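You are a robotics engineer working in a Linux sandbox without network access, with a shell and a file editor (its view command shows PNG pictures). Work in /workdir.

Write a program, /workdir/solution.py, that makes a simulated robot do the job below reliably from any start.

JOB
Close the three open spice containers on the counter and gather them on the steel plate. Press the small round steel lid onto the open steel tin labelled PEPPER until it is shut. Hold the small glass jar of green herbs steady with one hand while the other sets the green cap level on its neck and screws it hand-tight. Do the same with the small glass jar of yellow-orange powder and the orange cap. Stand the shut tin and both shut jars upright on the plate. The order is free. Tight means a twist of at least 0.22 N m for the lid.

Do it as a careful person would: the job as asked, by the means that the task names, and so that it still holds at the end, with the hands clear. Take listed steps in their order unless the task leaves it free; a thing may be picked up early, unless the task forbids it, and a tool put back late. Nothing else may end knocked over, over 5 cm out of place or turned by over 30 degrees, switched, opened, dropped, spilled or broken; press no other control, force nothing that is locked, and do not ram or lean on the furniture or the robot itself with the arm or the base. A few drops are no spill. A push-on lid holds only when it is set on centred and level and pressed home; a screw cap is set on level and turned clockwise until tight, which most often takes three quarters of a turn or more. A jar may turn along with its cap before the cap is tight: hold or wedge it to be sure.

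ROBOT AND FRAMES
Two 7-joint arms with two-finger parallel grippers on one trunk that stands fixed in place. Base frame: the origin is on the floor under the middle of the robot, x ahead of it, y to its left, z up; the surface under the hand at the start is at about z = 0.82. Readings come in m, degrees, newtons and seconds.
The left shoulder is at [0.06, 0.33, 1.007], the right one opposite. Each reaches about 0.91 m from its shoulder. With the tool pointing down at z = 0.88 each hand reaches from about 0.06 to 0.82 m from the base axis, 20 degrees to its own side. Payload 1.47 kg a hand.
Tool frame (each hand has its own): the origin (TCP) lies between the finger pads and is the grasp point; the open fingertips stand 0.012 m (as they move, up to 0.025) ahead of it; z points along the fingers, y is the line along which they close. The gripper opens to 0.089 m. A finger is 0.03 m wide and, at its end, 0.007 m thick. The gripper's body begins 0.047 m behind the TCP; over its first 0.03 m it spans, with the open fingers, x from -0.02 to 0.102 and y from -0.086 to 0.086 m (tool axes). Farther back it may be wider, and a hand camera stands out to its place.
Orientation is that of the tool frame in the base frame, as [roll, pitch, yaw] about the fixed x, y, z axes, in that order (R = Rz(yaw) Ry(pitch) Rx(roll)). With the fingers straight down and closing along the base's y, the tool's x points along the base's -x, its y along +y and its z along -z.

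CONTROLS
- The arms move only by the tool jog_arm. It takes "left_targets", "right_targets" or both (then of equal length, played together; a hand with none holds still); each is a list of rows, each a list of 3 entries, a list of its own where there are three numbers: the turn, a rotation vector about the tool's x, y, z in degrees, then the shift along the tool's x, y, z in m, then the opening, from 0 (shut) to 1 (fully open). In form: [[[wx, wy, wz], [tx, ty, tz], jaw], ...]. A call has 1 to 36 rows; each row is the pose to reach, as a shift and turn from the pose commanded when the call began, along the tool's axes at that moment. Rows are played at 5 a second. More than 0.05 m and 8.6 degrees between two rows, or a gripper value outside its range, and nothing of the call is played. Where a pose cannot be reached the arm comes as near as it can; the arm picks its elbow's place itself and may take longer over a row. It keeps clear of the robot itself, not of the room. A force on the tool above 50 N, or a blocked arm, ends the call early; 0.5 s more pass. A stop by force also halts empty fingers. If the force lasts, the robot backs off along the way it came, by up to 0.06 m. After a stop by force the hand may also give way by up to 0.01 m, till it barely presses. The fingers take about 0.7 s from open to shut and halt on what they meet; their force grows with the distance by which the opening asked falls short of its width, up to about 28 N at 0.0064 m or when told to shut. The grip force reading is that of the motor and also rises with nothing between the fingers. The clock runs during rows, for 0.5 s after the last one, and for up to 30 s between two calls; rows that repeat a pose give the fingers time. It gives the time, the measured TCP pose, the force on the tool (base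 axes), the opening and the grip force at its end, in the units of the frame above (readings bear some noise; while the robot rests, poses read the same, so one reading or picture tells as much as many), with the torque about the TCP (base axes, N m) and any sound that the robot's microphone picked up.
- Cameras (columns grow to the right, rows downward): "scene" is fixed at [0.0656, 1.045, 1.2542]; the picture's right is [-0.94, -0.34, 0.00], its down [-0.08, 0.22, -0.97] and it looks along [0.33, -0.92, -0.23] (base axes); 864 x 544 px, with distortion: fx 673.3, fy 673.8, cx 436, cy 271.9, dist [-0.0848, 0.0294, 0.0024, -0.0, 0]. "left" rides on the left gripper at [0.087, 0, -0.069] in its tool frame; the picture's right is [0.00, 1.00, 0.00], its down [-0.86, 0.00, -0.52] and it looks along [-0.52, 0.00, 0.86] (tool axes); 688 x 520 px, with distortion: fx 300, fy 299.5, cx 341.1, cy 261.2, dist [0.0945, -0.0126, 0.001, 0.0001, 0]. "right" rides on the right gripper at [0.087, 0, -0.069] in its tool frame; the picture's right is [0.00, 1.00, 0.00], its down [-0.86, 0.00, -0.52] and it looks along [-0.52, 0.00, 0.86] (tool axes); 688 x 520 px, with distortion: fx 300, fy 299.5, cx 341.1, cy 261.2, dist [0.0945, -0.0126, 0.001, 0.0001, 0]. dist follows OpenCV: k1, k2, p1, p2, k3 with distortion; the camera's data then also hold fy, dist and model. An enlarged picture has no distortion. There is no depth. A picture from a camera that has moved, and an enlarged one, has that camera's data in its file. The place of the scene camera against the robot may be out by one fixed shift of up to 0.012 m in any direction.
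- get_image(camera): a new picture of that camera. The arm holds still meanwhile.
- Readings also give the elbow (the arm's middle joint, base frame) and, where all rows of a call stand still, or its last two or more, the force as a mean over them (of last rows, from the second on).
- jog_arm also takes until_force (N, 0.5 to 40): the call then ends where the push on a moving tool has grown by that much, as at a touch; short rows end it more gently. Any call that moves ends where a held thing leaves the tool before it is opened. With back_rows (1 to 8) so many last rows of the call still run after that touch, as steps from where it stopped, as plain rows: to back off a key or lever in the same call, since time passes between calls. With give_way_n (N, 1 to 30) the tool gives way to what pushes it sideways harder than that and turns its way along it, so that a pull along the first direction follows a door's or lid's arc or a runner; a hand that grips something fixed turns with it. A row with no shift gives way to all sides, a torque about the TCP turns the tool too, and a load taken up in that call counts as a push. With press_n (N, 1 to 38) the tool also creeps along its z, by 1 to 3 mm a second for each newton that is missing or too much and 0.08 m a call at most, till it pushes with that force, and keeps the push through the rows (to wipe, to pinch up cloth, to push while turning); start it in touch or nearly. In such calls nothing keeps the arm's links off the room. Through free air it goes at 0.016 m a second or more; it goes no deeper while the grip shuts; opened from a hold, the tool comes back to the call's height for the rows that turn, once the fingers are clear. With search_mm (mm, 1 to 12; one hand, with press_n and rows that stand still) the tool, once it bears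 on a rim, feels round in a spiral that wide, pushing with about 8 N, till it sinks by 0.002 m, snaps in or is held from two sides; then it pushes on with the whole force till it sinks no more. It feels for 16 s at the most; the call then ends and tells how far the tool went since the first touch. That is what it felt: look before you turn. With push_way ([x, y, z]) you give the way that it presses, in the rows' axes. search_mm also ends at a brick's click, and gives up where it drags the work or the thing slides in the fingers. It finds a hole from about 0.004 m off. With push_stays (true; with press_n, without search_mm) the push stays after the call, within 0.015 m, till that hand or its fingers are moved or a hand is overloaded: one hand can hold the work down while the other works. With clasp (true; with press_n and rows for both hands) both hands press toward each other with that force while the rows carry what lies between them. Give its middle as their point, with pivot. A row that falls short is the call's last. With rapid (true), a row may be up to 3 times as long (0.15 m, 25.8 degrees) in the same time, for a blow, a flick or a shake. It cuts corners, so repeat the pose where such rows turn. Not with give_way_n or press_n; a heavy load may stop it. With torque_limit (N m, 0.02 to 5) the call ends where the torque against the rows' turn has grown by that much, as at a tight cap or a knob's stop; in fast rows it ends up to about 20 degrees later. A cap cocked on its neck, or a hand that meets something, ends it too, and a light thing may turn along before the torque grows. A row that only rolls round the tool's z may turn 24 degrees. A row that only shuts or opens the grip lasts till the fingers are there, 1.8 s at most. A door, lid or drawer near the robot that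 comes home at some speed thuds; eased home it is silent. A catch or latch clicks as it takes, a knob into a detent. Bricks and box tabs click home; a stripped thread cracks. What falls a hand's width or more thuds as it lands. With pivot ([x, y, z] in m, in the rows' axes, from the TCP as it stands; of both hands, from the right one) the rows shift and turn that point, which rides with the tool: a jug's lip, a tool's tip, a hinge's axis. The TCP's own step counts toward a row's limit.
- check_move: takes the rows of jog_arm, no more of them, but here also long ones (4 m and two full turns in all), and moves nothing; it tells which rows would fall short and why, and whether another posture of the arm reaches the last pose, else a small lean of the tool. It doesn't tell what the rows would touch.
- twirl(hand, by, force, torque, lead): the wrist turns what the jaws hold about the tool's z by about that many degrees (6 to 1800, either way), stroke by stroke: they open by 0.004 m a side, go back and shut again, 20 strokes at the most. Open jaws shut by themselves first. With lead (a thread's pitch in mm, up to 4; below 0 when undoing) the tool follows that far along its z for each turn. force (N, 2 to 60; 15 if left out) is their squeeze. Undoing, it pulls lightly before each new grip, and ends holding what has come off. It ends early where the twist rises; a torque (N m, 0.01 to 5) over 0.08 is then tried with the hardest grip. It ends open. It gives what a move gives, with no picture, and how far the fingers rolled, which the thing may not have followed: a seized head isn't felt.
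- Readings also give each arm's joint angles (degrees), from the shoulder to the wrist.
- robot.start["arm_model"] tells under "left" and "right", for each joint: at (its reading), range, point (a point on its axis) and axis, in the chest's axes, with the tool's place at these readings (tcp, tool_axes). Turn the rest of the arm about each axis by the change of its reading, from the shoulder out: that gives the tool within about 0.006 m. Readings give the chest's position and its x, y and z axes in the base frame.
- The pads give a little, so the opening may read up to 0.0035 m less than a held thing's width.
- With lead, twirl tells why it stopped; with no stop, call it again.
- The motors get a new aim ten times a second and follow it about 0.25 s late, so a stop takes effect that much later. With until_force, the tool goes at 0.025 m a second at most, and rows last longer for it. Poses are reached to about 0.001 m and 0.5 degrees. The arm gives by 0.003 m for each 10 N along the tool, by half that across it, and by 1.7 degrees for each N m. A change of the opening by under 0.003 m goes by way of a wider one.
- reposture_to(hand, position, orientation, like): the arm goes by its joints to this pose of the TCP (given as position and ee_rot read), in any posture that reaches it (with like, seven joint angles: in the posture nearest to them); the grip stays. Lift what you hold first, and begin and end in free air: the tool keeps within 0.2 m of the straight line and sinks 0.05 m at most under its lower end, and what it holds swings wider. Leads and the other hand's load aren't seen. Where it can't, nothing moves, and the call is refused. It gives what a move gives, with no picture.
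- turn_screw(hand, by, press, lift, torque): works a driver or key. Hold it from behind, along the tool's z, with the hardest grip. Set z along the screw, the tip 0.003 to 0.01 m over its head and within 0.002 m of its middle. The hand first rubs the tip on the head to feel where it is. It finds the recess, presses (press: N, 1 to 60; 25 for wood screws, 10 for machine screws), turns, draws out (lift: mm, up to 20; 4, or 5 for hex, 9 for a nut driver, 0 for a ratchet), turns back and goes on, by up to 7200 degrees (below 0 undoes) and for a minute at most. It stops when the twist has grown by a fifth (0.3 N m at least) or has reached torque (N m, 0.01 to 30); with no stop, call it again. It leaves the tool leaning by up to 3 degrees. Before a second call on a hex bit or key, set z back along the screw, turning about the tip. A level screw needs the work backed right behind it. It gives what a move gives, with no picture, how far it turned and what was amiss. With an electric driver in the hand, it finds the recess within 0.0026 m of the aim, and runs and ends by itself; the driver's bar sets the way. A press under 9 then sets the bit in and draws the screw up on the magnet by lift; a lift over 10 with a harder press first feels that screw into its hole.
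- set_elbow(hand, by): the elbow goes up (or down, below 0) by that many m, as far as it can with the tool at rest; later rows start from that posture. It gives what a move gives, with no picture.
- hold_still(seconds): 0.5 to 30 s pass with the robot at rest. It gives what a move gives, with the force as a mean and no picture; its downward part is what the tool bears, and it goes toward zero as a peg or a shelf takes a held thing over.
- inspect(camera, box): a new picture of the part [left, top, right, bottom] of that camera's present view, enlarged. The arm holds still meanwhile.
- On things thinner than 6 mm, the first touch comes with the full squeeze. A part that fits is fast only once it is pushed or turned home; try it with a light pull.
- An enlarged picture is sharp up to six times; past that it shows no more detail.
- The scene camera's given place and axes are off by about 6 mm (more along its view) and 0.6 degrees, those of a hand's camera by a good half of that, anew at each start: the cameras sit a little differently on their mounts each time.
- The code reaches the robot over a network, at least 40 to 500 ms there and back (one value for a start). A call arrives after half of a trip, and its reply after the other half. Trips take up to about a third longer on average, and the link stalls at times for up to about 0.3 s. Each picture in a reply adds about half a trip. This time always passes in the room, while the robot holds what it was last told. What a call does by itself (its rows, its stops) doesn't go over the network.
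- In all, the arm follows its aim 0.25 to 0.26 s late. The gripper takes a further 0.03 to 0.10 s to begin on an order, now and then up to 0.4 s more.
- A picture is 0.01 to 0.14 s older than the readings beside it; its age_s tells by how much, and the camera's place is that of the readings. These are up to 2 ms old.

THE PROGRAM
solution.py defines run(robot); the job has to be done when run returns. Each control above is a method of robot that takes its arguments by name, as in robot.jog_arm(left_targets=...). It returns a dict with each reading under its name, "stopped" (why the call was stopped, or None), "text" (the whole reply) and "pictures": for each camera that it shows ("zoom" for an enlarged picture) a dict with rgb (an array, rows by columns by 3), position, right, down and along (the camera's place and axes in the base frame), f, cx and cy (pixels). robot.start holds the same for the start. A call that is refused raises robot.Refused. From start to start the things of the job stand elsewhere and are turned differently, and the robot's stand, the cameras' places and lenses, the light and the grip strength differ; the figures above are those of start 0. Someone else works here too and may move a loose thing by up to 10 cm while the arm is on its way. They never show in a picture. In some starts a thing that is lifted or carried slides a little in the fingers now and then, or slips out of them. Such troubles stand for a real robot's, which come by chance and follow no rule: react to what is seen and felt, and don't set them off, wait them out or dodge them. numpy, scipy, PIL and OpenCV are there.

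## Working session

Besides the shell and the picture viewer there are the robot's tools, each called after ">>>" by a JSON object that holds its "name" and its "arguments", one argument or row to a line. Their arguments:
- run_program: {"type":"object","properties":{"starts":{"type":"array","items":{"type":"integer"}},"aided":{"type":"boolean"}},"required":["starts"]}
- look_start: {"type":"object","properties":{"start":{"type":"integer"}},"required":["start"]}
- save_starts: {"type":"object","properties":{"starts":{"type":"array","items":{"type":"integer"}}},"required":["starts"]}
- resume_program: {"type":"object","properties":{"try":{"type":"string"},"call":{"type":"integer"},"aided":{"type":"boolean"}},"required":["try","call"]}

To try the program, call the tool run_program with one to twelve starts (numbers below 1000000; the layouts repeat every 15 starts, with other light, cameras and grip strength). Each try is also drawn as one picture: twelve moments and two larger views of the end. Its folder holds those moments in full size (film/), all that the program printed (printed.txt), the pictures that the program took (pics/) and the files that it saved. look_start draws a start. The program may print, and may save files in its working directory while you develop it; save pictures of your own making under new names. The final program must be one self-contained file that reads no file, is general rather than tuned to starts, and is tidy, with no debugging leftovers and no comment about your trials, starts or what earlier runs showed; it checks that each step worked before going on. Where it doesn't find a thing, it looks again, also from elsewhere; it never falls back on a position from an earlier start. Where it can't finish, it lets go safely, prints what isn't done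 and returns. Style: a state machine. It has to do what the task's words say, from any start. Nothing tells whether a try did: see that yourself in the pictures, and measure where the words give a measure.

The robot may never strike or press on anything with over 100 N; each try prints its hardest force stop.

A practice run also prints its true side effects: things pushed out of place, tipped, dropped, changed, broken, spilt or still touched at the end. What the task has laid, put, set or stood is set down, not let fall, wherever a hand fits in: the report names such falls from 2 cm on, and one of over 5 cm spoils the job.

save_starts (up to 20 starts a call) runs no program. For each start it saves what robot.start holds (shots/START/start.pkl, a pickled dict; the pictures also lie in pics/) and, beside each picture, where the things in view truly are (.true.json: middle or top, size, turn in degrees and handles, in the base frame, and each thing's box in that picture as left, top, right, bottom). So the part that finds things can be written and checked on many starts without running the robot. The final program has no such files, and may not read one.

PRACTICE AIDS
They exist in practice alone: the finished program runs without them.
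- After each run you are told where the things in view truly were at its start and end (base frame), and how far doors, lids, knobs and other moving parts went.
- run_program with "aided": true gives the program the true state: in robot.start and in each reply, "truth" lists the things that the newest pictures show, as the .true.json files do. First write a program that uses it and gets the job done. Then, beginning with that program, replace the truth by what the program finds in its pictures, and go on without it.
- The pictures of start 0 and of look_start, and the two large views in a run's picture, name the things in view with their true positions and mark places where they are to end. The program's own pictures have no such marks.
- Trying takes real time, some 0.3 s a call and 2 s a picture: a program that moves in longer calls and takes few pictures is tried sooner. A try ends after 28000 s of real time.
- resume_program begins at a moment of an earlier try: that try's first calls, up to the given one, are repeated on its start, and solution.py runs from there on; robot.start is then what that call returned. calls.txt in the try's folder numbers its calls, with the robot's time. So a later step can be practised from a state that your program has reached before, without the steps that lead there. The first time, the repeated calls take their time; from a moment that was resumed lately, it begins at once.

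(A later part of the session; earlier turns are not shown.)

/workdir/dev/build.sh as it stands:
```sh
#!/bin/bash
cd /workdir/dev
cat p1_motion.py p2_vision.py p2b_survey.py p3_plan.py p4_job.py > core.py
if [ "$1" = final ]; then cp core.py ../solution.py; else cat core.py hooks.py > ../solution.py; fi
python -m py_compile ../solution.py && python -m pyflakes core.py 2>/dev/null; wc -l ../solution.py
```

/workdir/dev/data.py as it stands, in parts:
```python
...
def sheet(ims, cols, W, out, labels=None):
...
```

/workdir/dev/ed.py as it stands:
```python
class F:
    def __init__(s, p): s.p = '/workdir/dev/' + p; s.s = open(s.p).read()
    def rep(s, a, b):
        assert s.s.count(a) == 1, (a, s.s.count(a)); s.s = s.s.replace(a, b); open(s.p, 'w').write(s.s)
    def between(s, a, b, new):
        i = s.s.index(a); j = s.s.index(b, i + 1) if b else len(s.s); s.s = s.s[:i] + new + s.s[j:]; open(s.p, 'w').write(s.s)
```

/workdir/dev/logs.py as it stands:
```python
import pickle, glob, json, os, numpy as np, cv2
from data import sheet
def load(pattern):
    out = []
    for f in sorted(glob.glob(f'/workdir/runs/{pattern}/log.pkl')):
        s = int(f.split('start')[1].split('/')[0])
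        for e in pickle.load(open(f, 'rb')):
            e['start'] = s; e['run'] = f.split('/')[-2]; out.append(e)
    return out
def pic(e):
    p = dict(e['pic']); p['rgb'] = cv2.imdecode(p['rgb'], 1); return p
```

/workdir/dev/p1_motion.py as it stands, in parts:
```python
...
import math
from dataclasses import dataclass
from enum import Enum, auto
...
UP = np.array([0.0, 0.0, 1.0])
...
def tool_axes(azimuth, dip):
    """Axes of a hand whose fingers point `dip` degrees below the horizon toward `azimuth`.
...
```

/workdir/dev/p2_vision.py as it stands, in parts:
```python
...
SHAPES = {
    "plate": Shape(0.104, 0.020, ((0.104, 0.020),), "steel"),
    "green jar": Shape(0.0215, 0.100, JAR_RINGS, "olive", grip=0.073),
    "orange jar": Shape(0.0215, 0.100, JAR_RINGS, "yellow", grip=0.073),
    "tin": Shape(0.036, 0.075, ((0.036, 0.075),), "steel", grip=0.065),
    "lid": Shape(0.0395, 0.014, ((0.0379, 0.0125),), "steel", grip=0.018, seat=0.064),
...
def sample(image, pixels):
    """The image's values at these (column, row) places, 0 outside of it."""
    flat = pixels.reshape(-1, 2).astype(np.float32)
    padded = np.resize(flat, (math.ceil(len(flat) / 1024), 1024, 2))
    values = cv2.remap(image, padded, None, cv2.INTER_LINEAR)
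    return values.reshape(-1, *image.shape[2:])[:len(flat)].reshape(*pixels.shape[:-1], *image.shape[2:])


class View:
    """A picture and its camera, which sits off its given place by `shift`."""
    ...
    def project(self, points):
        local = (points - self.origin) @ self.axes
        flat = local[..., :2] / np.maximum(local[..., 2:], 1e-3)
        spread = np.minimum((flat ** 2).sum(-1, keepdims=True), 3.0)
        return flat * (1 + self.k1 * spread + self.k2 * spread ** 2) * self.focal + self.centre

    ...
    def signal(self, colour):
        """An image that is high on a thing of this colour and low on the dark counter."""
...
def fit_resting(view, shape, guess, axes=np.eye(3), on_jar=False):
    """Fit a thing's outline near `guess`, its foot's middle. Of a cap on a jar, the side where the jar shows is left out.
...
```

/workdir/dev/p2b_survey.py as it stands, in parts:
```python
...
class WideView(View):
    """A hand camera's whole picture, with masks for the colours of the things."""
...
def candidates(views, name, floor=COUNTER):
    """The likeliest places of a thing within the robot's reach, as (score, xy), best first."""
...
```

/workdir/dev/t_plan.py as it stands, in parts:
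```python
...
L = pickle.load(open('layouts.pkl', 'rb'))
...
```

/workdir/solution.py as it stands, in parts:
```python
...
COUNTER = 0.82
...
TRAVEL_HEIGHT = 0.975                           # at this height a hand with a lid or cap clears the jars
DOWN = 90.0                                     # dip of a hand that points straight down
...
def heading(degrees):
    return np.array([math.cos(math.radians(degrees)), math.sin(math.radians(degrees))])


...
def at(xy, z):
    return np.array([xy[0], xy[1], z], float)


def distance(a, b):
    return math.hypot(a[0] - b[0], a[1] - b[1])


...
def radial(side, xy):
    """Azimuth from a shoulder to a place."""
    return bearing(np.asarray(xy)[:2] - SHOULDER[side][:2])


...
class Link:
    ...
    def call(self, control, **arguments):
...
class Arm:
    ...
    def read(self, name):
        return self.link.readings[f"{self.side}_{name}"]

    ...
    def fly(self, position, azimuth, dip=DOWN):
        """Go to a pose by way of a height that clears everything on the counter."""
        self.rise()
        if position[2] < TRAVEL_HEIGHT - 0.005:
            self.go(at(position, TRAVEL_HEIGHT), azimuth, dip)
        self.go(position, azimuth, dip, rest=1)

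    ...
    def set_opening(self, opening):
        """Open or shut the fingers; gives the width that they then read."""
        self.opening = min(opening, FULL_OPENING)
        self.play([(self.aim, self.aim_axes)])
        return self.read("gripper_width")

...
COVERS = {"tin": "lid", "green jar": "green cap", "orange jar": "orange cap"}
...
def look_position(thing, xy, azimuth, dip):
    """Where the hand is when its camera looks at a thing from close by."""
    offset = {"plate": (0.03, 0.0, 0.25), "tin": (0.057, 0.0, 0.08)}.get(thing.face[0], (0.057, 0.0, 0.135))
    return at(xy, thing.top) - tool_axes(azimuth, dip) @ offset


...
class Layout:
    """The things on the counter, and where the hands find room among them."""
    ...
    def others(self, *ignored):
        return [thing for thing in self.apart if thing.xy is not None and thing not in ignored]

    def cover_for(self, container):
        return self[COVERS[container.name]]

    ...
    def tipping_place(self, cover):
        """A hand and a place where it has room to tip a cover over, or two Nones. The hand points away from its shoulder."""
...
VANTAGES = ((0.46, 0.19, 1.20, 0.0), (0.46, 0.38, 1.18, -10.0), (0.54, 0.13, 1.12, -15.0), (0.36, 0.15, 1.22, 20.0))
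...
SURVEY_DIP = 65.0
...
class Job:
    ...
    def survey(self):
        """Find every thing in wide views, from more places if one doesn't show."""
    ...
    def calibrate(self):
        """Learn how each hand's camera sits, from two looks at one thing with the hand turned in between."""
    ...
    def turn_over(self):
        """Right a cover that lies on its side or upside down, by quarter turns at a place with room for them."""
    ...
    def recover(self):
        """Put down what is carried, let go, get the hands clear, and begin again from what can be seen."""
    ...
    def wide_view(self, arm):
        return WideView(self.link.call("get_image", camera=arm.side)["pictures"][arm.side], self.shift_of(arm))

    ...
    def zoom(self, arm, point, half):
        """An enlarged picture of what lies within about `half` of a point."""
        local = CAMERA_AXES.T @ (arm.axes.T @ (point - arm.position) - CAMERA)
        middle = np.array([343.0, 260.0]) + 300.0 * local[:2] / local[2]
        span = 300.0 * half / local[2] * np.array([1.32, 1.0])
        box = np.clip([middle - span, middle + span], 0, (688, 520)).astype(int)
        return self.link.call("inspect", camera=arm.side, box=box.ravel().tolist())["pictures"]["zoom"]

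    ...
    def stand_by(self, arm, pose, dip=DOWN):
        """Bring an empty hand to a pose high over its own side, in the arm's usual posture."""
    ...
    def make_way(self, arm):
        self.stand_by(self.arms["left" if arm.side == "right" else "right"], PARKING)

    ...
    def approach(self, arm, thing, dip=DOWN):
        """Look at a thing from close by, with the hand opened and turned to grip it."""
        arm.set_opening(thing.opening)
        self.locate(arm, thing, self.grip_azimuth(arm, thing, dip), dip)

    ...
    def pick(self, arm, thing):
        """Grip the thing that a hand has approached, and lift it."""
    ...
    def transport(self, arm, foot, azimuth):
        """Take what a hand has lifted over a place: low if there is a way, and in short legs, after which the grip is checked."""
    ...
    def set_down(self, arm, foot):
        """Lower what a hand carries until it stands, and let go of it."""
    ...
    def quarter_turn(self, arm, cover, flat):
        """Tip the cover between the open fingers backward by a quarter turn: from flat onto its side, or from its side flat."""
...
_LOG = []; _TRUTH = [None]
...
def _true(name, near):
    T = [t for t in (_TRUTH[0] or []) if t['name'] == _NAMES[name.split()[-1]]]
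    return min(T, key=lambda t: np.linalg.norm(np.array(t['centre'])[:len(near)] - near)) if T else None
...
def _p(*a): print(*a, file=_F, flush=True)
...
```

```bash
cd /workdir/dev; python - <<'EOF'
exec(open('t_plan.py').read().split("def play")[0])
for s in L:
    W = Layout()
    for n, xy in L[s].items(): W[n].xy = np.array(xy, float)
    pl = [t.xy for t in W.others()]; W.area = np.min(pl, 0), np.max(pl, 0)
    print(s, [(lambda t: None if t[0] is None else t[0][0] + f'{distance(t[1], W[n].xy):.2f}')(W.tipping_place(W[n])) for n in COVERS.values()])
EOF
cat > x4.py <<'EOF'

def _show(job, name, what):
    r = job.link.call('get_image', camera='scene' if False else job.worker.side); c = job.layout[name]
    t = _true(name, c.xy); _p('  ==', name, what, t and (t['centre'], 'tilt', t.get('tilt'), 'yaw', t.get('yaw')))
def _looks(job, arm, cover, what, rolls):
    az0 = radial(arm.side, cover.xy)
    arm.fly(at(cover.xy, TRAVEL_HEIGHT), arm.azimuth)
    for k, roll in enumerate(rolls):
        xy = cover.xy + 0.006 * heading(100 * k)
        arm.fly(look_position(cover, xy, az0 + roll, DOWN), az0 + roll)
        _TAG[0] = f'{what} {cover.name}'; job.zoom(arm, at(xy, cover.top), 1.2 * cover.radius + 0.02); _LOG[-1]['axis'] = az0
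def _wide(job, what):
    for a in job.arms.values(): job.stand_by(a, VANTAGES[0], SURVEY_DIP)
    _TAG[0] = 'wide ' + what
    for a in job.arms.values(): job.wide_view(a)
def _main(job):
    job.survey(); job.calibrate()
    for cname in ('tin', 'orange jar', 'green jar'):
        job.container = job.layout[cname]; cover = job.cover = job.layout.cover_for(job.container)
        try:
            side, place = job.layout.tipping_place(cover)
            _p('COVER', cover.name, side, place)
            if side is None: continue
            arm = job.worker = job.arms[side]; job.make_way(arm)
            job.approach(arm, cover); job.pick(arm, cover)
            az = radial(side, place)
            job.transport(arm, at(place, COUNTER), az); job.set_down(arm, at(place, COUNTER))
            job.quarter_turn(arm, cover, True); _show(job, cover.name, 'side')
            if cover.name != 'lid':
                _looks(job, arm, cover, 'lying', (-130, -70, -20, 40, 100))
                _wide(job, 'lying ' + cover.name); job.make_way(arm)
                arm.set_opening(cover.opening); arm.fly(at(cover.xy, TRAVEL_HEIGHT), az); _show(job, cover.name, 'still side')
            job.quarter_turn(arm, cover, False); _show(job, cover.name, 'upturned')
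            _looks(job, arm, cover, 'upturned', (-90, 0, 70))
            _wide(job, 'upturned ' + cover.name)
            cover.upturned = True
            _measure0 = Layout.measure
            def keep(self, thing, view, least):
                ok = _measure0(self, thing, view, least); thing.upturned = True; return ok
            Layout.measure = keep
            try: job.turn_over()
            finally: Layout.measure = _measure0
            _show(job, cover.name, 'righted')
        except Trouble as e:
            _p('TROUBLE', e); job.recover()
EOF
./build.sh; cat x4.py >> ../solution.py; python -m pyflakes ../solution.py
```

```text
0 ['l0.02', 'r0.15', 'r0.02']
1 ['l0.10', None, 'r0.01']
2 ['l0.02', 'r0.28', 'r0.00']
3 [None, 'r0.22', 'r0.03']
4 [None, 'l0.10', 'r0.01']
5 ['l0.01', 'l0.09', 'r0.01']
6 ['l0.03', 'l0.13', None]
7 [None, 'r0.01', None]
8 ['l0.31', 'r0.04', 'r0.01']
9 ['l0.04', None, None]
10 ['l0.01', 'r0.21', 'r0.01']
11 ['l0.01', 'r0.23', 'r0.01']
12 ['l0.11', None, None]
13 ['l0.36', 'r0.15', 'l0.12']
14 [None, 'l0.10', 'l0.30']
1484 ../solution.py
python3.13: No module named pyflakes
```

>>> {"name": "run_program", "arguments": {
  "starts": [35,45,47,53],
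  "aided": true
}}

```text
start 35: the program ran to its end; ended at 668 s after 397 calls; force stops 0; side effects: none; picture: runs/020_start35/film.png
truly, at the start (base frame, m): pepper tin middle [0.61, 0.302, 0.857], turned 66.0 degrees; steel dinner plate middle [0.69, 0.04, 0.83], turned -90.0 degrees; spice jar middle [0.474, -0.084, 0.87], turned -90.0 degrees; spice jar middle [0.547, -0.384, 0.87], turned 155.0 degrees; white bowl of coconut paste middle [0.745, 0.662, 0.85], turned -90.0 degrees; lid middle [0.55, -0.02, 0.829], turned -90.0 degrees; lid middle [0.58, -0.22, 0.829], turned -90.0 degrees; steel bowl middle [0.735, 0.86, 0.845], turned -90.0 degrees; spoon middle [0.755, 0.755, 0.829], turned 2.0 degrees
truly, at the end (base frame, m): pepper tin middle [0.61, 0.302, 0.857], turned 66.0 degrees; steel dinner plate middle [0.69, 0.04, 0.83], turned -90.0 degrees; spice jar middle [0.474, -0.084, 0.87], turned -90.0 degrees; spice jar middle [0.547, -0.384, 0.87], turned 155.0 degrees; lid middle [0.472, 0.042, 0.829], turned -153.0 degrees; pepper tin lid middle [0.491, 0.223, 0.827], turned 2.0 degrees; lid middle [0.572, -0.217, 0.829], turned -76.0 degrees; right burner knob middle [0.816, 0.059, 0.873], turned to 0.0 degrees (shut 0.0, open 180.0); ginger root middle [0.51, -0.59, 0.834], turned -10.0 degrees; onion middle [0.58, -0.53, 0.859], turned -90.0 degrees; lighter button middle [0.867, 0.218, 0.916], slid to -0.0 (shut 0.0, open 0.014)
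truly, parts that move: right burner knob turns from 0 (shut) to 180 (open) degrees: 0 at the start, 0 to 0 on the way, 0 at the end; lighter button slides from 0 (shut) to 14 (open) mm: -0 at the start, -0 to -0 on the way, -0 at the end; left burner knob turns from 0 (shut) to 180 (open) degrees: 0 at the start, 0 to 0 on the way, 0 at the end; right pot cupboard door turns from 0 (shut) to 108 (open) degrees: 0 at the start, 0 to 0 on the way, 0 at the end; left store cupboard door turns from 0 (shut) to 108 (open) degrees: 0 at the start, 0 to 0 on the way, 0 at the end; right store cupboard door turns from 0 (shut) to 108 (open) degrees: 0 at the start, 0 to 0 on the way, 0 at the end
troubles 0

start 45: the program ran to its end; ended at 510 s after 327 calls; force stops 0; side effects: none; picture: runs/020_start45/film.png
truly, at the start (base frame, m): pepper tin middle [0.429, 0.116, 0.857], turned 174.0 degrees; steel dinner plate middle [0.692, 0.041, 0.83], turned -3.0 degrees; spice jar middle [0.434, -0.005, 0.87], turned 179.0 degrees; spice jar middle [0.443, -0.289, 0.87], turned -103.0 degrees; lid middle [0.58, -0.17, 0.829], turned -90.0 degrees; lid middle [0.55, 0.03, 0.829], turned -90.0 degrees; pepper tin lid middle [0.5, 0.27, 0.827], turned -90.0 degrees; onion middle [0.58, -0.48, 0.859], turned -90.0 degrees; ginger root middle [0.51, -0.54, 0.834], turned -10.0 degrees
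truly, at the end (base frame, m): pepper tin middle [0.429, 0.116, 0.857], turned 174.0 degrees; steel dinner plate middle [0.692, 0.041, 0.83], turned -3.0 degrees; spice jar middle [0.434, -0.005, 0.87], turned 179.0 degrees; spice jar middle [0.443, -0.289, 0.87], turned -103.0 degrees; lid middle [0.489, -0.112, 0.829], turned -67.0 degrees; lid middle [0.571, -0.157, 0.829], turned -73.0 degrees; milk pan middle [0.8, -0.29, 0.869], turned -110.0 degrees; pepper tin lid middle [0.512, 0.254, 0.827], turned -85.0 degrees; onion middle [0.58, -0.48, 0.859], turned -90.0 degrees; right burner knob middle [0.816, 0.109, 0.873], turned to 0.0 degrees (shut 0.0, open 180.0)
truly, parts that move: right burner knob turns from 0 (shut) to 180 (open) degrees: 0 at the start, 0 to 0 on the way, 0 at the end; lighter button slides from 0 (shut) to 14 (open) mm: -0 at the start, -0 to -0 on the way, -0 at the end; left burner knob turns from 0 (shut) to 180 (open) degrees: 0 at the start, 0 to 0 on the way, 0 at the end; left store cupboard door turns from 0 (shut) to 108 (open) degrees: 0 at the start, 0 to 0 on the way, 0 at the end; right store cupboard door turns from 0 (shut) to 108 (open) degrees: 0 at the start, 0 to 0 on the way, 0 at the end
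troubles 0

start 47: the program ran to its end; ended at 639 s after 400 calls; force stops 0; side effects: none; picture: runs/020_start47/film.png
truly, at the start (base frame, m): pepper tin middle [0.395, 0.005, 0.857], turned -39.0 degrees; steel dinner plate middle [0.64, 0.04, 0.83], turned -90.0 degrees; spice jar middle [0.445, -0.12, 0.87], turned -48.0 degrees; spice jar middle [0.386, -0.498, 0.87], turned -177.0 degrees; lid middle [0.53, -0.22, 0.829], turned -90.0 degrees; lid middle [0.5, -0.02, 0.829], turned -90.0 degrees; pepper tin lid middle [0.45, 0.22, 0.827], turned -90.0 degrees
truly, at the end (base frame, m): pepper tin middle [0.395, 0.005, 0.857], turned -39.0 degrees; steel dinner plate middle [0.64, 0.04, 0.83], turned -90.0 degrees; spice jar middle [0.445, -0.12, 0.87], turned -48.0 degrees; spice jar middle [0.386, -0.498, 0.87], turned -177.0 degrees; lid middle [0.507, -0.296, 0.829], turned -93.0 degrees; lid middle [0.525, -0.212, 0.829], turned -98.0 degrees; onion middle [0.53, -0.53, 0.859], turned -90.0 degrees; milk pan middle [0.75, -0.34, 0.869], turned -110.0 degrees; ginger root middle [0.46, -0.59, 0.834], turned -10.0 degrees; garlic bulb middle [0.56, -0.6, 0.846], turned -50.0 degrees; pepper tin lid middle [0.465, 0.205, 0.827], turned -92.0 degrees
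truly, parts that move: right burner knob turns from 0 (shut) to 180 (open) degrees: 0 at the start, 0 to 0 on the way, 0 at the end; left burner knob turns from 0 (shut) to 180 (open) degrees: 0 at the start, 0 to 0 on the way, 0 at the end; right pot cupboard door turns from 0 (shut) to 108 (open) degrees: 0 at the start, 0 to 0 on the way, 0 at the end; left store cupboard door turns from 0 (shut) to 108 (open) degrees: 0 at the start, 0 to 0 on the way, 0 at the end; right store cupboard door turns from 0 (shut) to 108 (open) degrees: 0 at the start, 0 to 0 on the way, 0 at the end; gas cock turns from 0 (shut) to 90 (open) degrees: 90 at the start, 90 to 90 on the way, 90 at the end; kitchen scale tare button slides from 0 (shut) to 2 (open) mm: -0 at the start, -0 to -0 on the way, -0 at the end
troubles 0

start 53: the program ran to its end; ended at 646 s after 402 calls; force stops 0; side effects: none; picture: runs/020_start53/film.png
truly, at the start (base frame, m): pepper tin middle [0.467, 0.142, 0.857], turned 43.0 degrees; steel dinner plate middle [0.64, 0.09, 0.83], turned -90.0 degrees; spice jar middle [0.363, 0.104, 0.87], turned -64.0 degrees; spice jar middle [0.592, -0.327, 0.87], turned 106.0 degrees; pepper tin lid middle [0.45, 0.27, 0.827], turned -90.0 degrees; lid middle [0.5, 0.03, 0.829], turned -90.0 degrees; lid middle [0.53, -0.17, 0.829], turned -90.0 degrees; right burner knob middle [0.766, 0.109, 0.873], turned to 0.0 degrees (shut 0.0, open 180.0); onion middle [0.53, -0.48, 0.859], turned -90.0 degrees; lighter button middle [0.817, 0.268, 0.916], slid to -0.0 (shut 0.0, open 0.014)
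truly, at the end (base frame, m): pepper tin middle [0.467, 0.142, 0.857], turned 43.0 degrees; steel dinner plate middle [0.64, 0.09, 0.83], turned -90.0 degrees; spice jar middle [0.363, 0.104, 0.87], turned -64.0 degrees; spice jar middle [0.592, -0.327, 0.87], turned 106.0 degrees; lid middle [0.52, -0.022, 0.829], turned -55.0 degrees; lid middle [0.523, -0.18, 0.829], turned -119.0 degrees; pepper tin lid middle [0.362, -0.041, 0.827], turned 145.0 degrees; right burner knob middle [0.766, 0.109, 0.873], turned to 0.0 degrees (shut 0.0, open 180.0); milk pan middle [0.75, -0.29, 0.869], turned -110.0 degrees; lighter button middle [0.817, 0.268, 0.916], slid to -0.0 (shut 0.0, open 0.014); right burner head middle [0.943, 0.079, 0.914], turned -90.0 degrees; right pan support middle [0.943, 0.079, 0.919], turned -90.0 degrees
truly, parts that move: right burner knob turns from 0 (shut) to 180 (open) degrees: 0 at the start, 0 to 0 on the way, 0 at the end; lighter button slides from 0 (shut) to 14 (open) mm: -0 at the start, -0 to -0 on the way, -0 at the end; left burner knob turns from 0 (shut) to 180 (open) degrees: 0 at the start, 0 to 0 on the way, 0 at the end; right pot cupboard door turns from 0 (shut) to 108 (open) degrees: 0 at the start, 0 to 0 on the way, 0 at the end; left store cupboard door turns from 0 (shut) to 108 (open) degrees: 0 at the start, 0 to 0 on the way, 0 at the end; right store cupboard door turns from 0 (shut) to 108 (open) degrees: 0 at the start, 0 to 0 on the way, 0 at the end
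troubles 0
```

```bash
cd /workdir/runs; grep -h -E "==|TROUBLE|COVER|held thing" 020_start*/trace.txt | cut -c1-170
```

```text
COVER lid left [0.49185658 0.22144901]
  == lid side ([0.489, 0.224, 0.858], 'tilt', 94, 'yaw', 90.0)
  == lid upturned ([0.493, 0.223, 0.827], 'tilt', 180, 'yaw', 151.0)
  == lid righted ([0.491, 0.223, 0.827], 'tilt', 0, 'yaw', 2.0)
COVER orange cap right [ 0.57185658 -0.21855099]
  == orange cap side ([0.57, -0.214, 0.84], 'tilt', 90, 'yaw', -78.0)
  == orange cap still side ([0.57, -0.214, 0.84], 'tilt', 90, 'yaw', -78.0)
  == orange cap upturned ([0.568, -0.217, 0.829], 'tilt', 180, 'yaw', -78.0)
  == orange cap righted ([0.572, -0.217, 0.829], 'tilt', 0, 'yaw', -76.0)
COVER green cap left [0.47185658 0.04144901]
  == green cap side ([0.474, 0.042, 0.84], 'tilt', 90, 'yaw', -125.0)
  == green cap still side ([0.474, 0.042, 0.84], 'tilt', 90, 'yaw', -125.0)
  == green cap upturned ([0.471, 0.043, 0.829], 'tilt', 180, 'yaw', -122.0)
  == green cap righted ([0.472, 0.042, 0.829], 'tilt', 0, 'yaw', -153.0)
COVER lid left [0.50815284 0.25086204]
  == lid side ([0.509, 0.25, 0.858], 'tilt', 90, 'yaw', -100.0)
  == lid upturned ([0.508, 0.25, 0.827], 'tilt', 180, 'yaw', -115.0)
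  == lid righted ([0.512, 0.254, 0.827], 'tilt', 0, 'yaw', -85.0)
COVER orange cap right [ 0.58815284 -0.14913796]
     call 196 r [0.5949, -0.1476, 0.9046] F [0.7, -0.5, -0.3] w 0.0 stopped in row 6 (right hand): the held thing left the tool 
TROUBLE the right hand was stopped in row 6 (right hand): the held thing left the tool; the commanded pose is now the measured one
RECOVER call 196 t 294.6 orange jar
COVER green cap right [ 0.48815284 -0.10913796]
  == green cap side ([0.486, -0.106, 0.84], 'tilt', 90, 'yaw', -63.0)
  == green cap still side ([0.486, -0.106, 0.84], 'tilt', 90, 'yaw', -63.0)
  == green cap upturned ([0.488, -0.11, 0.829], 'tilt', 180, 'yaw', -72.0)
  == green cap righted ([0.489, -0.112, 0.829], 'tilt', 0, 'yaw', -67.0)
COVER lid left [0.46590332 0.20609666]
  == lid side ([0.466, 0.208, 0.858], 'tilt', 90, 'yaw', -107.0)
  == lid upturned ([0.465, 0.205, 0.827], 'tilt', 180, 'yaw', -121.0)
  == lid righted ([0.465, 0.205, 0.827], 'tilt', 0, 'yaw', -92.0)
COVER orange cap right [ 0.52590332 -0.21390334]
  == orange cap side ([0.528, -0.214, 0.84], 'tilt', 90, 'yaw', -76.0)
  == orange cap still side ([0.528, -0.214, 0.84], 'tilt', 90, 'yaw', -76.0)
  == orange cap upturned ([0.525, -0.216, 0.829], 'tilt', 180, 'yaw', -64.0)
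  == orange cap righted ([0.525, -0.212, 0.829], 'tilt', 0, 'yaw', -98.0)
COVER green cap right [ 0.50590332 -0.29390334]
  == green cap side ([0.505, -0.296, 0.839], 'tilt', 89, 'yaw', -86.0)
  == green cap still side ([0.505, -0.296, 0.839], 'tilt', 89, 'yaw', -86.0)
  == green cap upturned ([0.504, -0.292, 0.829], 'tilt', 180, 'yaw', -41.0)
  == green cap righted ([0.507, -0.296, 0.829], 'tilt', 0, 'yaw', -93.0)
COVER lid left [ 0.36244068 -0.04027687]
  == lid side ([0.361, -0.04, 0.858], 'tilt', 90, 'yaw', -141.0)
  == lid upturned ([0.362, -0.042, 0.827], 'tilt', 180, 'yaw', -66.0)
  == lid righted ([0.362, -0.041, 0.827], 'tilt', 0, 'yaw', 145.0)
COVER orange cap right [ 0.52244068 -0.18027687]
  == orange cap side ([0.522, -0.183, 0.84], 'tilt', 90, 'yaw', -72.0)
  == orange cap still side ([0.522, -0.183, 0.84], 'tilt', 90, 'yaw', -72.0)
  == orange cap upturned ([0.522, -0.183, 0.829], 'tilt', 180, 'yaw', -51.0)
  == orange cap righted ([0.523, -0.18, 0.829], 'tilt', 0, 'yaw', -119.0)
COVER green cap right [ 0.52244068 -0.02027687]
  == green cap side ([0.521, -0.016, 0.84], 'tilt', 90, 'yaw', -56.0)
  == green cap still side ([0.521, -0.016, 0.84], 'tilt', 90, 'yaw', -56.0)
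  == green cap upturned ([0.521, -0.021, 0.829], 'tilt', 180, 'yaw', -45.0)
  == green cap righted ([0.52, -0.022, 0.829], 'tilt', 0, 'yaw', -55.0)
```

```bash
cd /workdir/dev; cat data.py | head -40; python - <<'EOF'
from logs import *
L = load('020_*')
import collections
print(collections.Counter(e['tag'] for e in L))
EOF
```

```text
import pickle, glob, numpy as np, cv2
def load(pattern='009'):
    out = []
    for f in sorted(glob.glob(f'/workdir/runs/{pattern}_start*/log.pkl')):
        s = int(f.split('start')[1].split('/')[0])
        for e in pickle.load(open(f, 'rb')): e['start'] = s; out.append(e)
    return out
def sheet(ims, cols, W, out, labels=None):
    ims = [cv2.resize(i, (W, int(i.shape[0] * W / i.shape[1])), interpolation=cv2.INTER_AREA) for i in ims]
    H = max(i.shape[0] for i in ims); M = np.zeros((H * ((len(ims) + cols - 1) // cols), W * cols, 3), np.uint8)
    for k, i in enumerate(ims):
        i = np.ascontiguousarray(i[:, :, ::-1])
        if labels: cv2.putText(i, str(labels[k]), (3, 12), cv2.FONT_HERSHEY_SIMPLEX, 0.42, (0, 255, 255), 1)
        M[(k // cols) * H:(k // cols) * H + i.shape[0], (k % cols) * W:(k % cols + 1) * W] = i
    cv2.imwrite(out, M)
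Counter({'calibrate': 24, 'lying green cap': 20, 'turn_over': 17, 'locate lid': 16, 'wide lying green cap': 16, 'locate orange cap': 15, 'lying orange cap': 15, 'upturned lid': 12, 'wide lying orange cap': 12, 'upturned green cap': 12, 'upturned orange cap': 9, 'survey': 8, 'wide upturned lid': 8, 'locate green cap': 8, 'wide upturned green cap': 8, 'wide upturned orange cap': 6, 'recover': 1})
```

```bash
cd /workdir/dev
python - <<'EOF'
from logs import *
L = load('020_*')
es = []
for s in (35, 47, 53):
    for c in ('green cap', 'orange cap'):
        es += [e for e in L if e['start'] == s and e['tag'] == 'locate ' + c][-2:-1] + [e for e in L if e['start'] == s and e['tag'] == 'upturned ' + c][:2] + [e for e in L if e['start'] == s and e['tag'] == 'lying ' + c]
sheet([pic(e)['rgb'] for e in es], 8, 210, '/tmp/a.png', [e['tag'][:9] + str(e['start']) for e in es])
es = []
for s in (35, 45, 47, 53):
    es += [e for e in L if e['start'] == s and e['tag'] == 'locate lid'][:2] + [e for e in L if e['start'] == s and e['tag'] == 'upturned lid']
sheet([pic(e)['rgb'] for e in es], 5, 300, '/tmp/b.png', [e['tag'][:9] + str(e['start']) for e in es])
EOF
```

```text
(no output)
```

View /tmp/a.png

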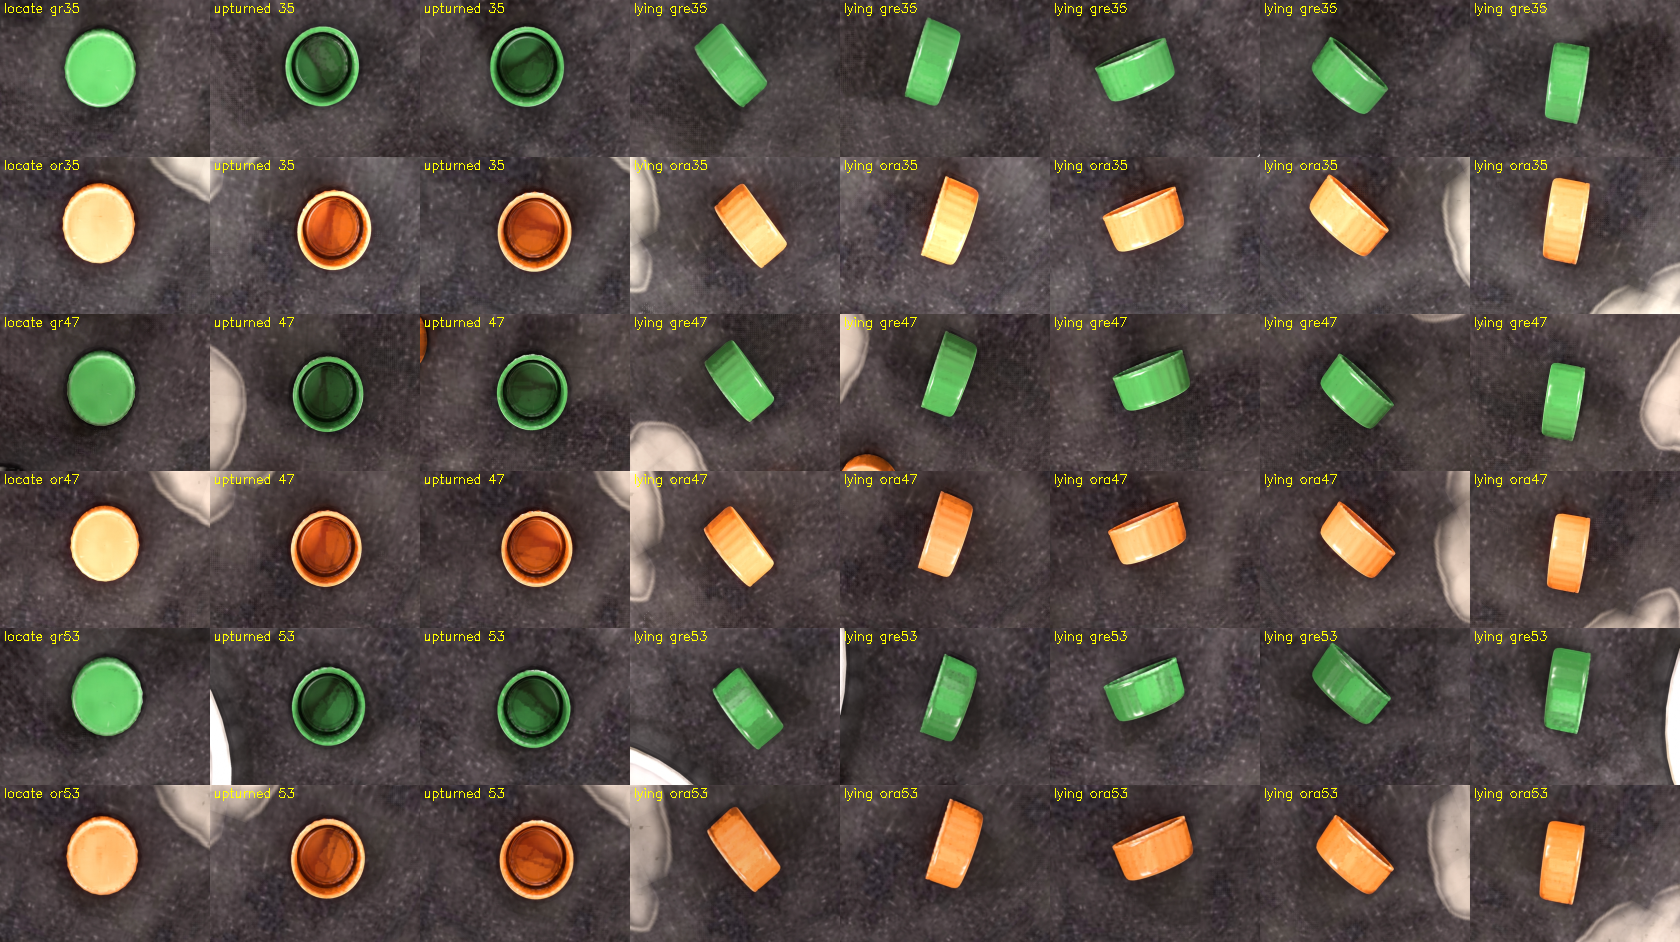

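View /tmp/b.png

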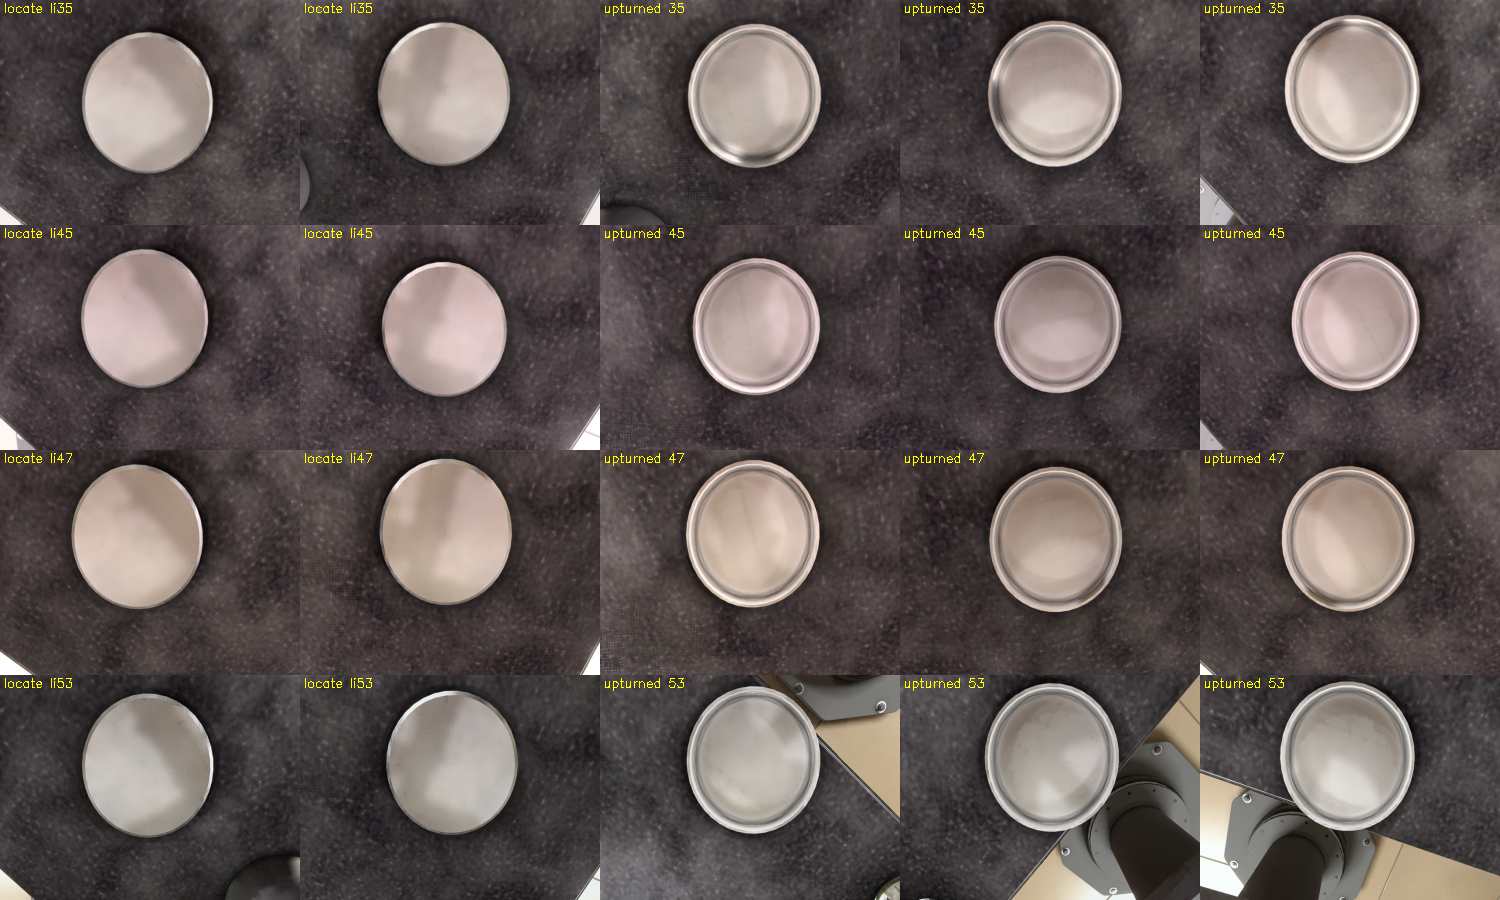

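```bash
cd /workdir/dev; python - <<'EOF'
from ed import F
p = F('p2_vision.py')
p.between('def fit_cover', None, '''def groove_depth(view, shape, foot):
    """How much darker a cover's upper face is just inside its rim than to either side; an upturned one shows such a groove."""
    angles, radii = np.radians(np.arange(0, 360, 10)), shape.rings[0][0] * np.linspace(0.6, 0.98, 30)
    rays = np.column_stack([np.cos(angles), np.sin(angles), np.zeros(len(angles))])
    image = cv2.GaussianBlur(view.signal("steel"), (0, 0), 1.0)
    values = sample(image, view.project(foot + shape.rings[-1][1] * UP + rays[:, None] * radii[:, None]))
    inside, outside = np.maximum.accumulate(values, 1), np.maximum.accumulate(values[:, ::-1], 1)[:, ::-1]
    return np.median((np.minimum(inside, outside) - values).max(1))


def fit_cover(view, shape, guess):
    """Fit a loose cover. Gives what fit_resting gives, the azimuth of its axis if it lies on its side, and whether it is upturned."""
    def on_side(azimuth):
        axes = tool_axes(azimuth, 0.0)
        half = axes[:, 2] * shape.height / 2
        xy, rise, shown = fit_resting(view, shape, guess + shape.radius * UP - half, axes)
        return xy + half[:2], rise, shown, azimuth, False

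    xy, rise, shown = fit_resting(view, shape, guess)
    fits = [(xy, rise, shown, None, groove_depth(view, shape, at(xy, guess[2])) > 0.07)]
    if shown < 0.7 and shape.colour != "steel":
        fits += map(on_side, range(0, 180, 10))
    return max(fits, key=lambda fit: fit[2])
''')
EOF
cat > t_cover.py <<'EOF'
from logs import *
import collections, time
exec(open('p1_motion.py').read() + open('p2_vision.py').read() + open('p2b_survey.py').read())
rng = np.random.default_rng(0); G = collections.defaultdict(list)
for pat in ('015_start?', '019_*', '020_*'):
  for e in load(pat):
    tag = e['tag'].split(' / ')[0]; kind, _, name = tag.partition(' ')
    if kind not in ('locate', 'lying', 'upturned') or name not in COVERS.values() or e['key'] != 'zoom': continue
    r = e['readings']; s = e['side']; R = Rotation.from_euler('xyz', r[s+'_ee_rot'], degrees=True).as_matrix()
    v = View(pic(e), 0.0 if e.get('mount') is None else R @ e['mount'])
    T = [t for t in e['truth'] if t['name'] == ('pepper tin lid' if name == 'lid' else 'lid')]
    t = min(T, key=lambda t: np.linalg.norm(v.project(np.array(t['centre'])) - np.array(v.rgb.shape[1::-1]) / 2))
    c = np.array(t['centre']); t0 = time.time()
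    xy, rise, shown, lying, up = fit_cover(v, SHAPES[name], at(c[:2] + rng.uniform(-.01, .01, 2), .82))
    dt = time.time() - t0; tilt = round(t['tilt'] / 90) * 90
    g = groove_depth(v, SHAPES[name], at(xy, .82)); s0 = fit_resting(v, SHAPES[name], at(c, .82))[2]
    G[name, tilt].append((g, s0, shown, distance(xy, c) * 1000 if e.get('mount') is not None else 0, rise * 1000, 0 if lying is None else (lying - t['yaw']) % 180 - 90, dt))
    if (tilt == 90) != (lying is not None) or (tilt == 180) != up: print('WRONG', e['run'], e['n'], name, tilt, lying, up, g, shown)
for k, v in sorted(G.items()):
    v = np.array(v); print(k, len(v), ' '.join(f'{n} {a:.2f}..{b:.2f}' for n, a, b in zip('groove flat shown err rise ax dt'.split(), v.min(0), v.max(0))))
EOF
python t_cover.py
```

```text
WRONG 015_start1 106 green cap 0 None True 0.074350834 1.0
WRONG 015_start2 28 orange cap 0 None True 0.071195126 0.90625
('green cap', 0) 15 groove 0.03..0.07 flat 0.99..1.00 shown 0.99..1.00 err 0.11..0.97 rise -3.86..-1.61 ax 0.00..0.00 dt 0.08..0.22
('green cap', 90) 20 groove 0.06..0.12 flat 0.23..0.31 shown 0.50..0.72 err 0.37..2.93 rise -0.57..29.60 ax -5.00..6.00 dt 1.69..3.45
('green cap', 180) 16 groove 0.93..1.12 flat 0.88..1.00 shown 0.88..1.00 err 0.04..1.70 rise -0.36..3.65 ax 0.00..0.00 dt 0.09..0.26
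('lid', 0) 70 groove 0.00..0.03 flat 0.97..1.00 shown 0.97..1.00 err 0.00..0.91 rise -7.39..6.86 ax 0.00..0.00 dt 0.06..0.21
('lid', 180) 30 groove 0.30..0.42 flat 1.00..1.00 shown 1.00..1.00 err 0.14..1.39 rise 2.40..2.80 ax 0.00..0.00 dt 0.07..0.18
('orange cap', 0) 66 groove 0.02..0.07 flat 0.83..1.00 shown 0.83..1.00 err 0.00..1.00 rise -4.52..8.17 ax 0.00..0.00 dt 0.08..0.28
('orange cap', 90) 15 groove 0.05..0.10 flat 0.21..0.30 shown 0.57..0.78 err 0.58..2.91 rise 1.29..24.48 ax -4.00..8.00 dt 1.75..4.31
('orange cap', 180) 12 groove 0.78..1.02 flat 0.70..0.88 shown 0.66..0.89 err 0.50..2.48 rise -12.32..4.62 ax 0.00..0.00 dt 0.10..2.75
```

```bash
cd /workdir/dev; python - <<'EOF'
from ed import F
p = F('p2_vision.py')
p.rep("> 0.07)]", "> 0.17)]")
p.rep("""        xy, rise, shown = fit_resting(view, shape, guess + shape.radius * UP - half, axes)
""", """        drum = replace(shape, rings=((shape.radius, -0.0005), (shape.radius, shape.height + 0.0005)))
        xy, rise, shown = fit_resting(view, drum, guess + shape.radius * UP - half, axes)
""")
p.rep("if shown < 0.7 and", "if shown < 0.6 and")
F('p1_motion.py').rep("from dataclasses import dataclass", "from dataclasses import dataclass, replace")
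EOF
python t_cover.py
cat > t_wide2.py <<'EOF'
from logs import *
import collections
exec(open('p1_motion.py').read() + open('p2_vision.py').read() + open('p2b_survey.py').read())
by = collections.defaultdict(list)
for e in load('020_*'):
    if e['tag'].startswith('wide') and e['key'] != 'zoom': by[e['start'], e['tag']].append(e)
for (s, tag), es in by.items():
    name = tag.split(' ', 2)[2]
    views = [WideView(pic(e), Rotation.from_euler('xyz', e['readings'][e['side'] + '_ee_rot'], degrees=True).as_matrix() @ e['mount']) for e in es[:2]]
    xy0 = es[0]['known'][name][0]
    print(s, tag, [(round(sc, 2), round(distance(xy, xy0) * 1000)) for sc, xy in candidates(views, name)[:3]])
EOF
python t_wide2.py | sed 's/np.float[0-9]*//g'
```

```text
('green cap', 0) 15 groove 0.03..0.07 flat 0.99..1.00 shown 0.99..1.00 err 0.11..0.97 rise -3.86..-1.61 ax 0.00..0.00 dt 0.08..0.20
('green cap', 90) 20 groove 0.05..0.14 flat 0.23..0.31 shown 0.64..0.83 err 0.11..1.29 rise -9.61..-0.20 ax -5.00..6.00 dt 1.55..2.08
('green cap', 180) 16 groove 0.93..1.12 flat 0.88..1.00 shown 0.88..1.00 err 0.04..1.70 rise -0.36..3.65 ax 0.00..0.00 dt 0.09..0.12
('lid', 0) 70 groove 0.00..0.03 flat 0.97..1.00 shown 0.97..1.00 err 0.00..0.91 rise -7.39..6.86 ax 0.00..0.00 dt 0.06..0.18
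('lid', 180) 30 groove 0.30..0.42 flat 1.00..1.00 shown 1.00..1.00 err 0.14..1.39 rise 2.40..2.80 ax 0.00..0.00 dt 0.07..0.17
('orange cap', 0) 66 groove 0.02..0.07 flat 0.83..1.00 shown 0.83..1.00 err 0.00..1.00 rise -4.52..8.17 ax 0.00..0.00 dt 0.07..0.20
('orange cap', 90) 15 groove 0.04..0.11 flat 0.21..0.30 shown 0.51..0.84 err 0.18..1.51 rise -9.44..2.28 ax -4.00..6.00 dt 1.54..2.11
('orange cap', 180) 12 groove 0.78..1.02 flat 0.70..0.88 shown 0.66..0.89 err 0.50..2.48 rise -12.32..4.62 ax 0.00..0.00 dt 0.08..0.13
35 wide upturned lid [((0.81), 2), ((0.5), 777), ((0.4), 868)]
35 wide lying orange cap [((0.78), 1), ((0.49), 182), ((0.49), 382)]
35 wide upturned orange cap [((0.89), 5), ((0.6), 182), ((0.5), 381)]
35 wide lying green cap [((0.78), 2), ((0.3), 13), ((0.21), 25)]
35 wide upturned green cap [((0.73), 3), ((0.23), 15), ((0.22), 23)]
45 wide upturned lid [((0.89), 4), ((0.55), 744), ((0.36), 483)]
45 wide lying green cap [((0.6), 3), ((0.29), 21), ((0.28), 16)]
45 wide upturned green cap [((0.71), 2), ((0.24), 15), ((0.22), 25)]
47 wide upturned lid [((0.89), 5), ((0.52), 749), ((0.37), 490)]
47 wide lying orange cap [((0.71), 7), ((0.51), 356), ((0.5), 394)]
47 wide upturned orange cap [((0.86), 5), ((0.5), 357), ((0.49), 394)]
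47 wide lying green cap [((0.56), 9), ((0.38), 7), ((0.28), 13)]
47 wide upturned green cap [((0.62), 5), ((0.31), 12), ((0.28), 20)]
53 wide upturned lid [((0.61), 1), ((0.55), 477), ((0.37), 608)]
53 wide lying orange cap [((0.77), 6), ((0.53), 203), ((0.49), 181)]
53 wide upturned orange cap [((0.85), 1), ((0.55), 173), ((0.52), 374)]
53 wide lying green cap [((0.68), 4), ((0.26), 23), ((0.23), 14)]
53 wide upturned green cap [((0.67), 2), ((0.22), 18), ((0.22), 21)]
```

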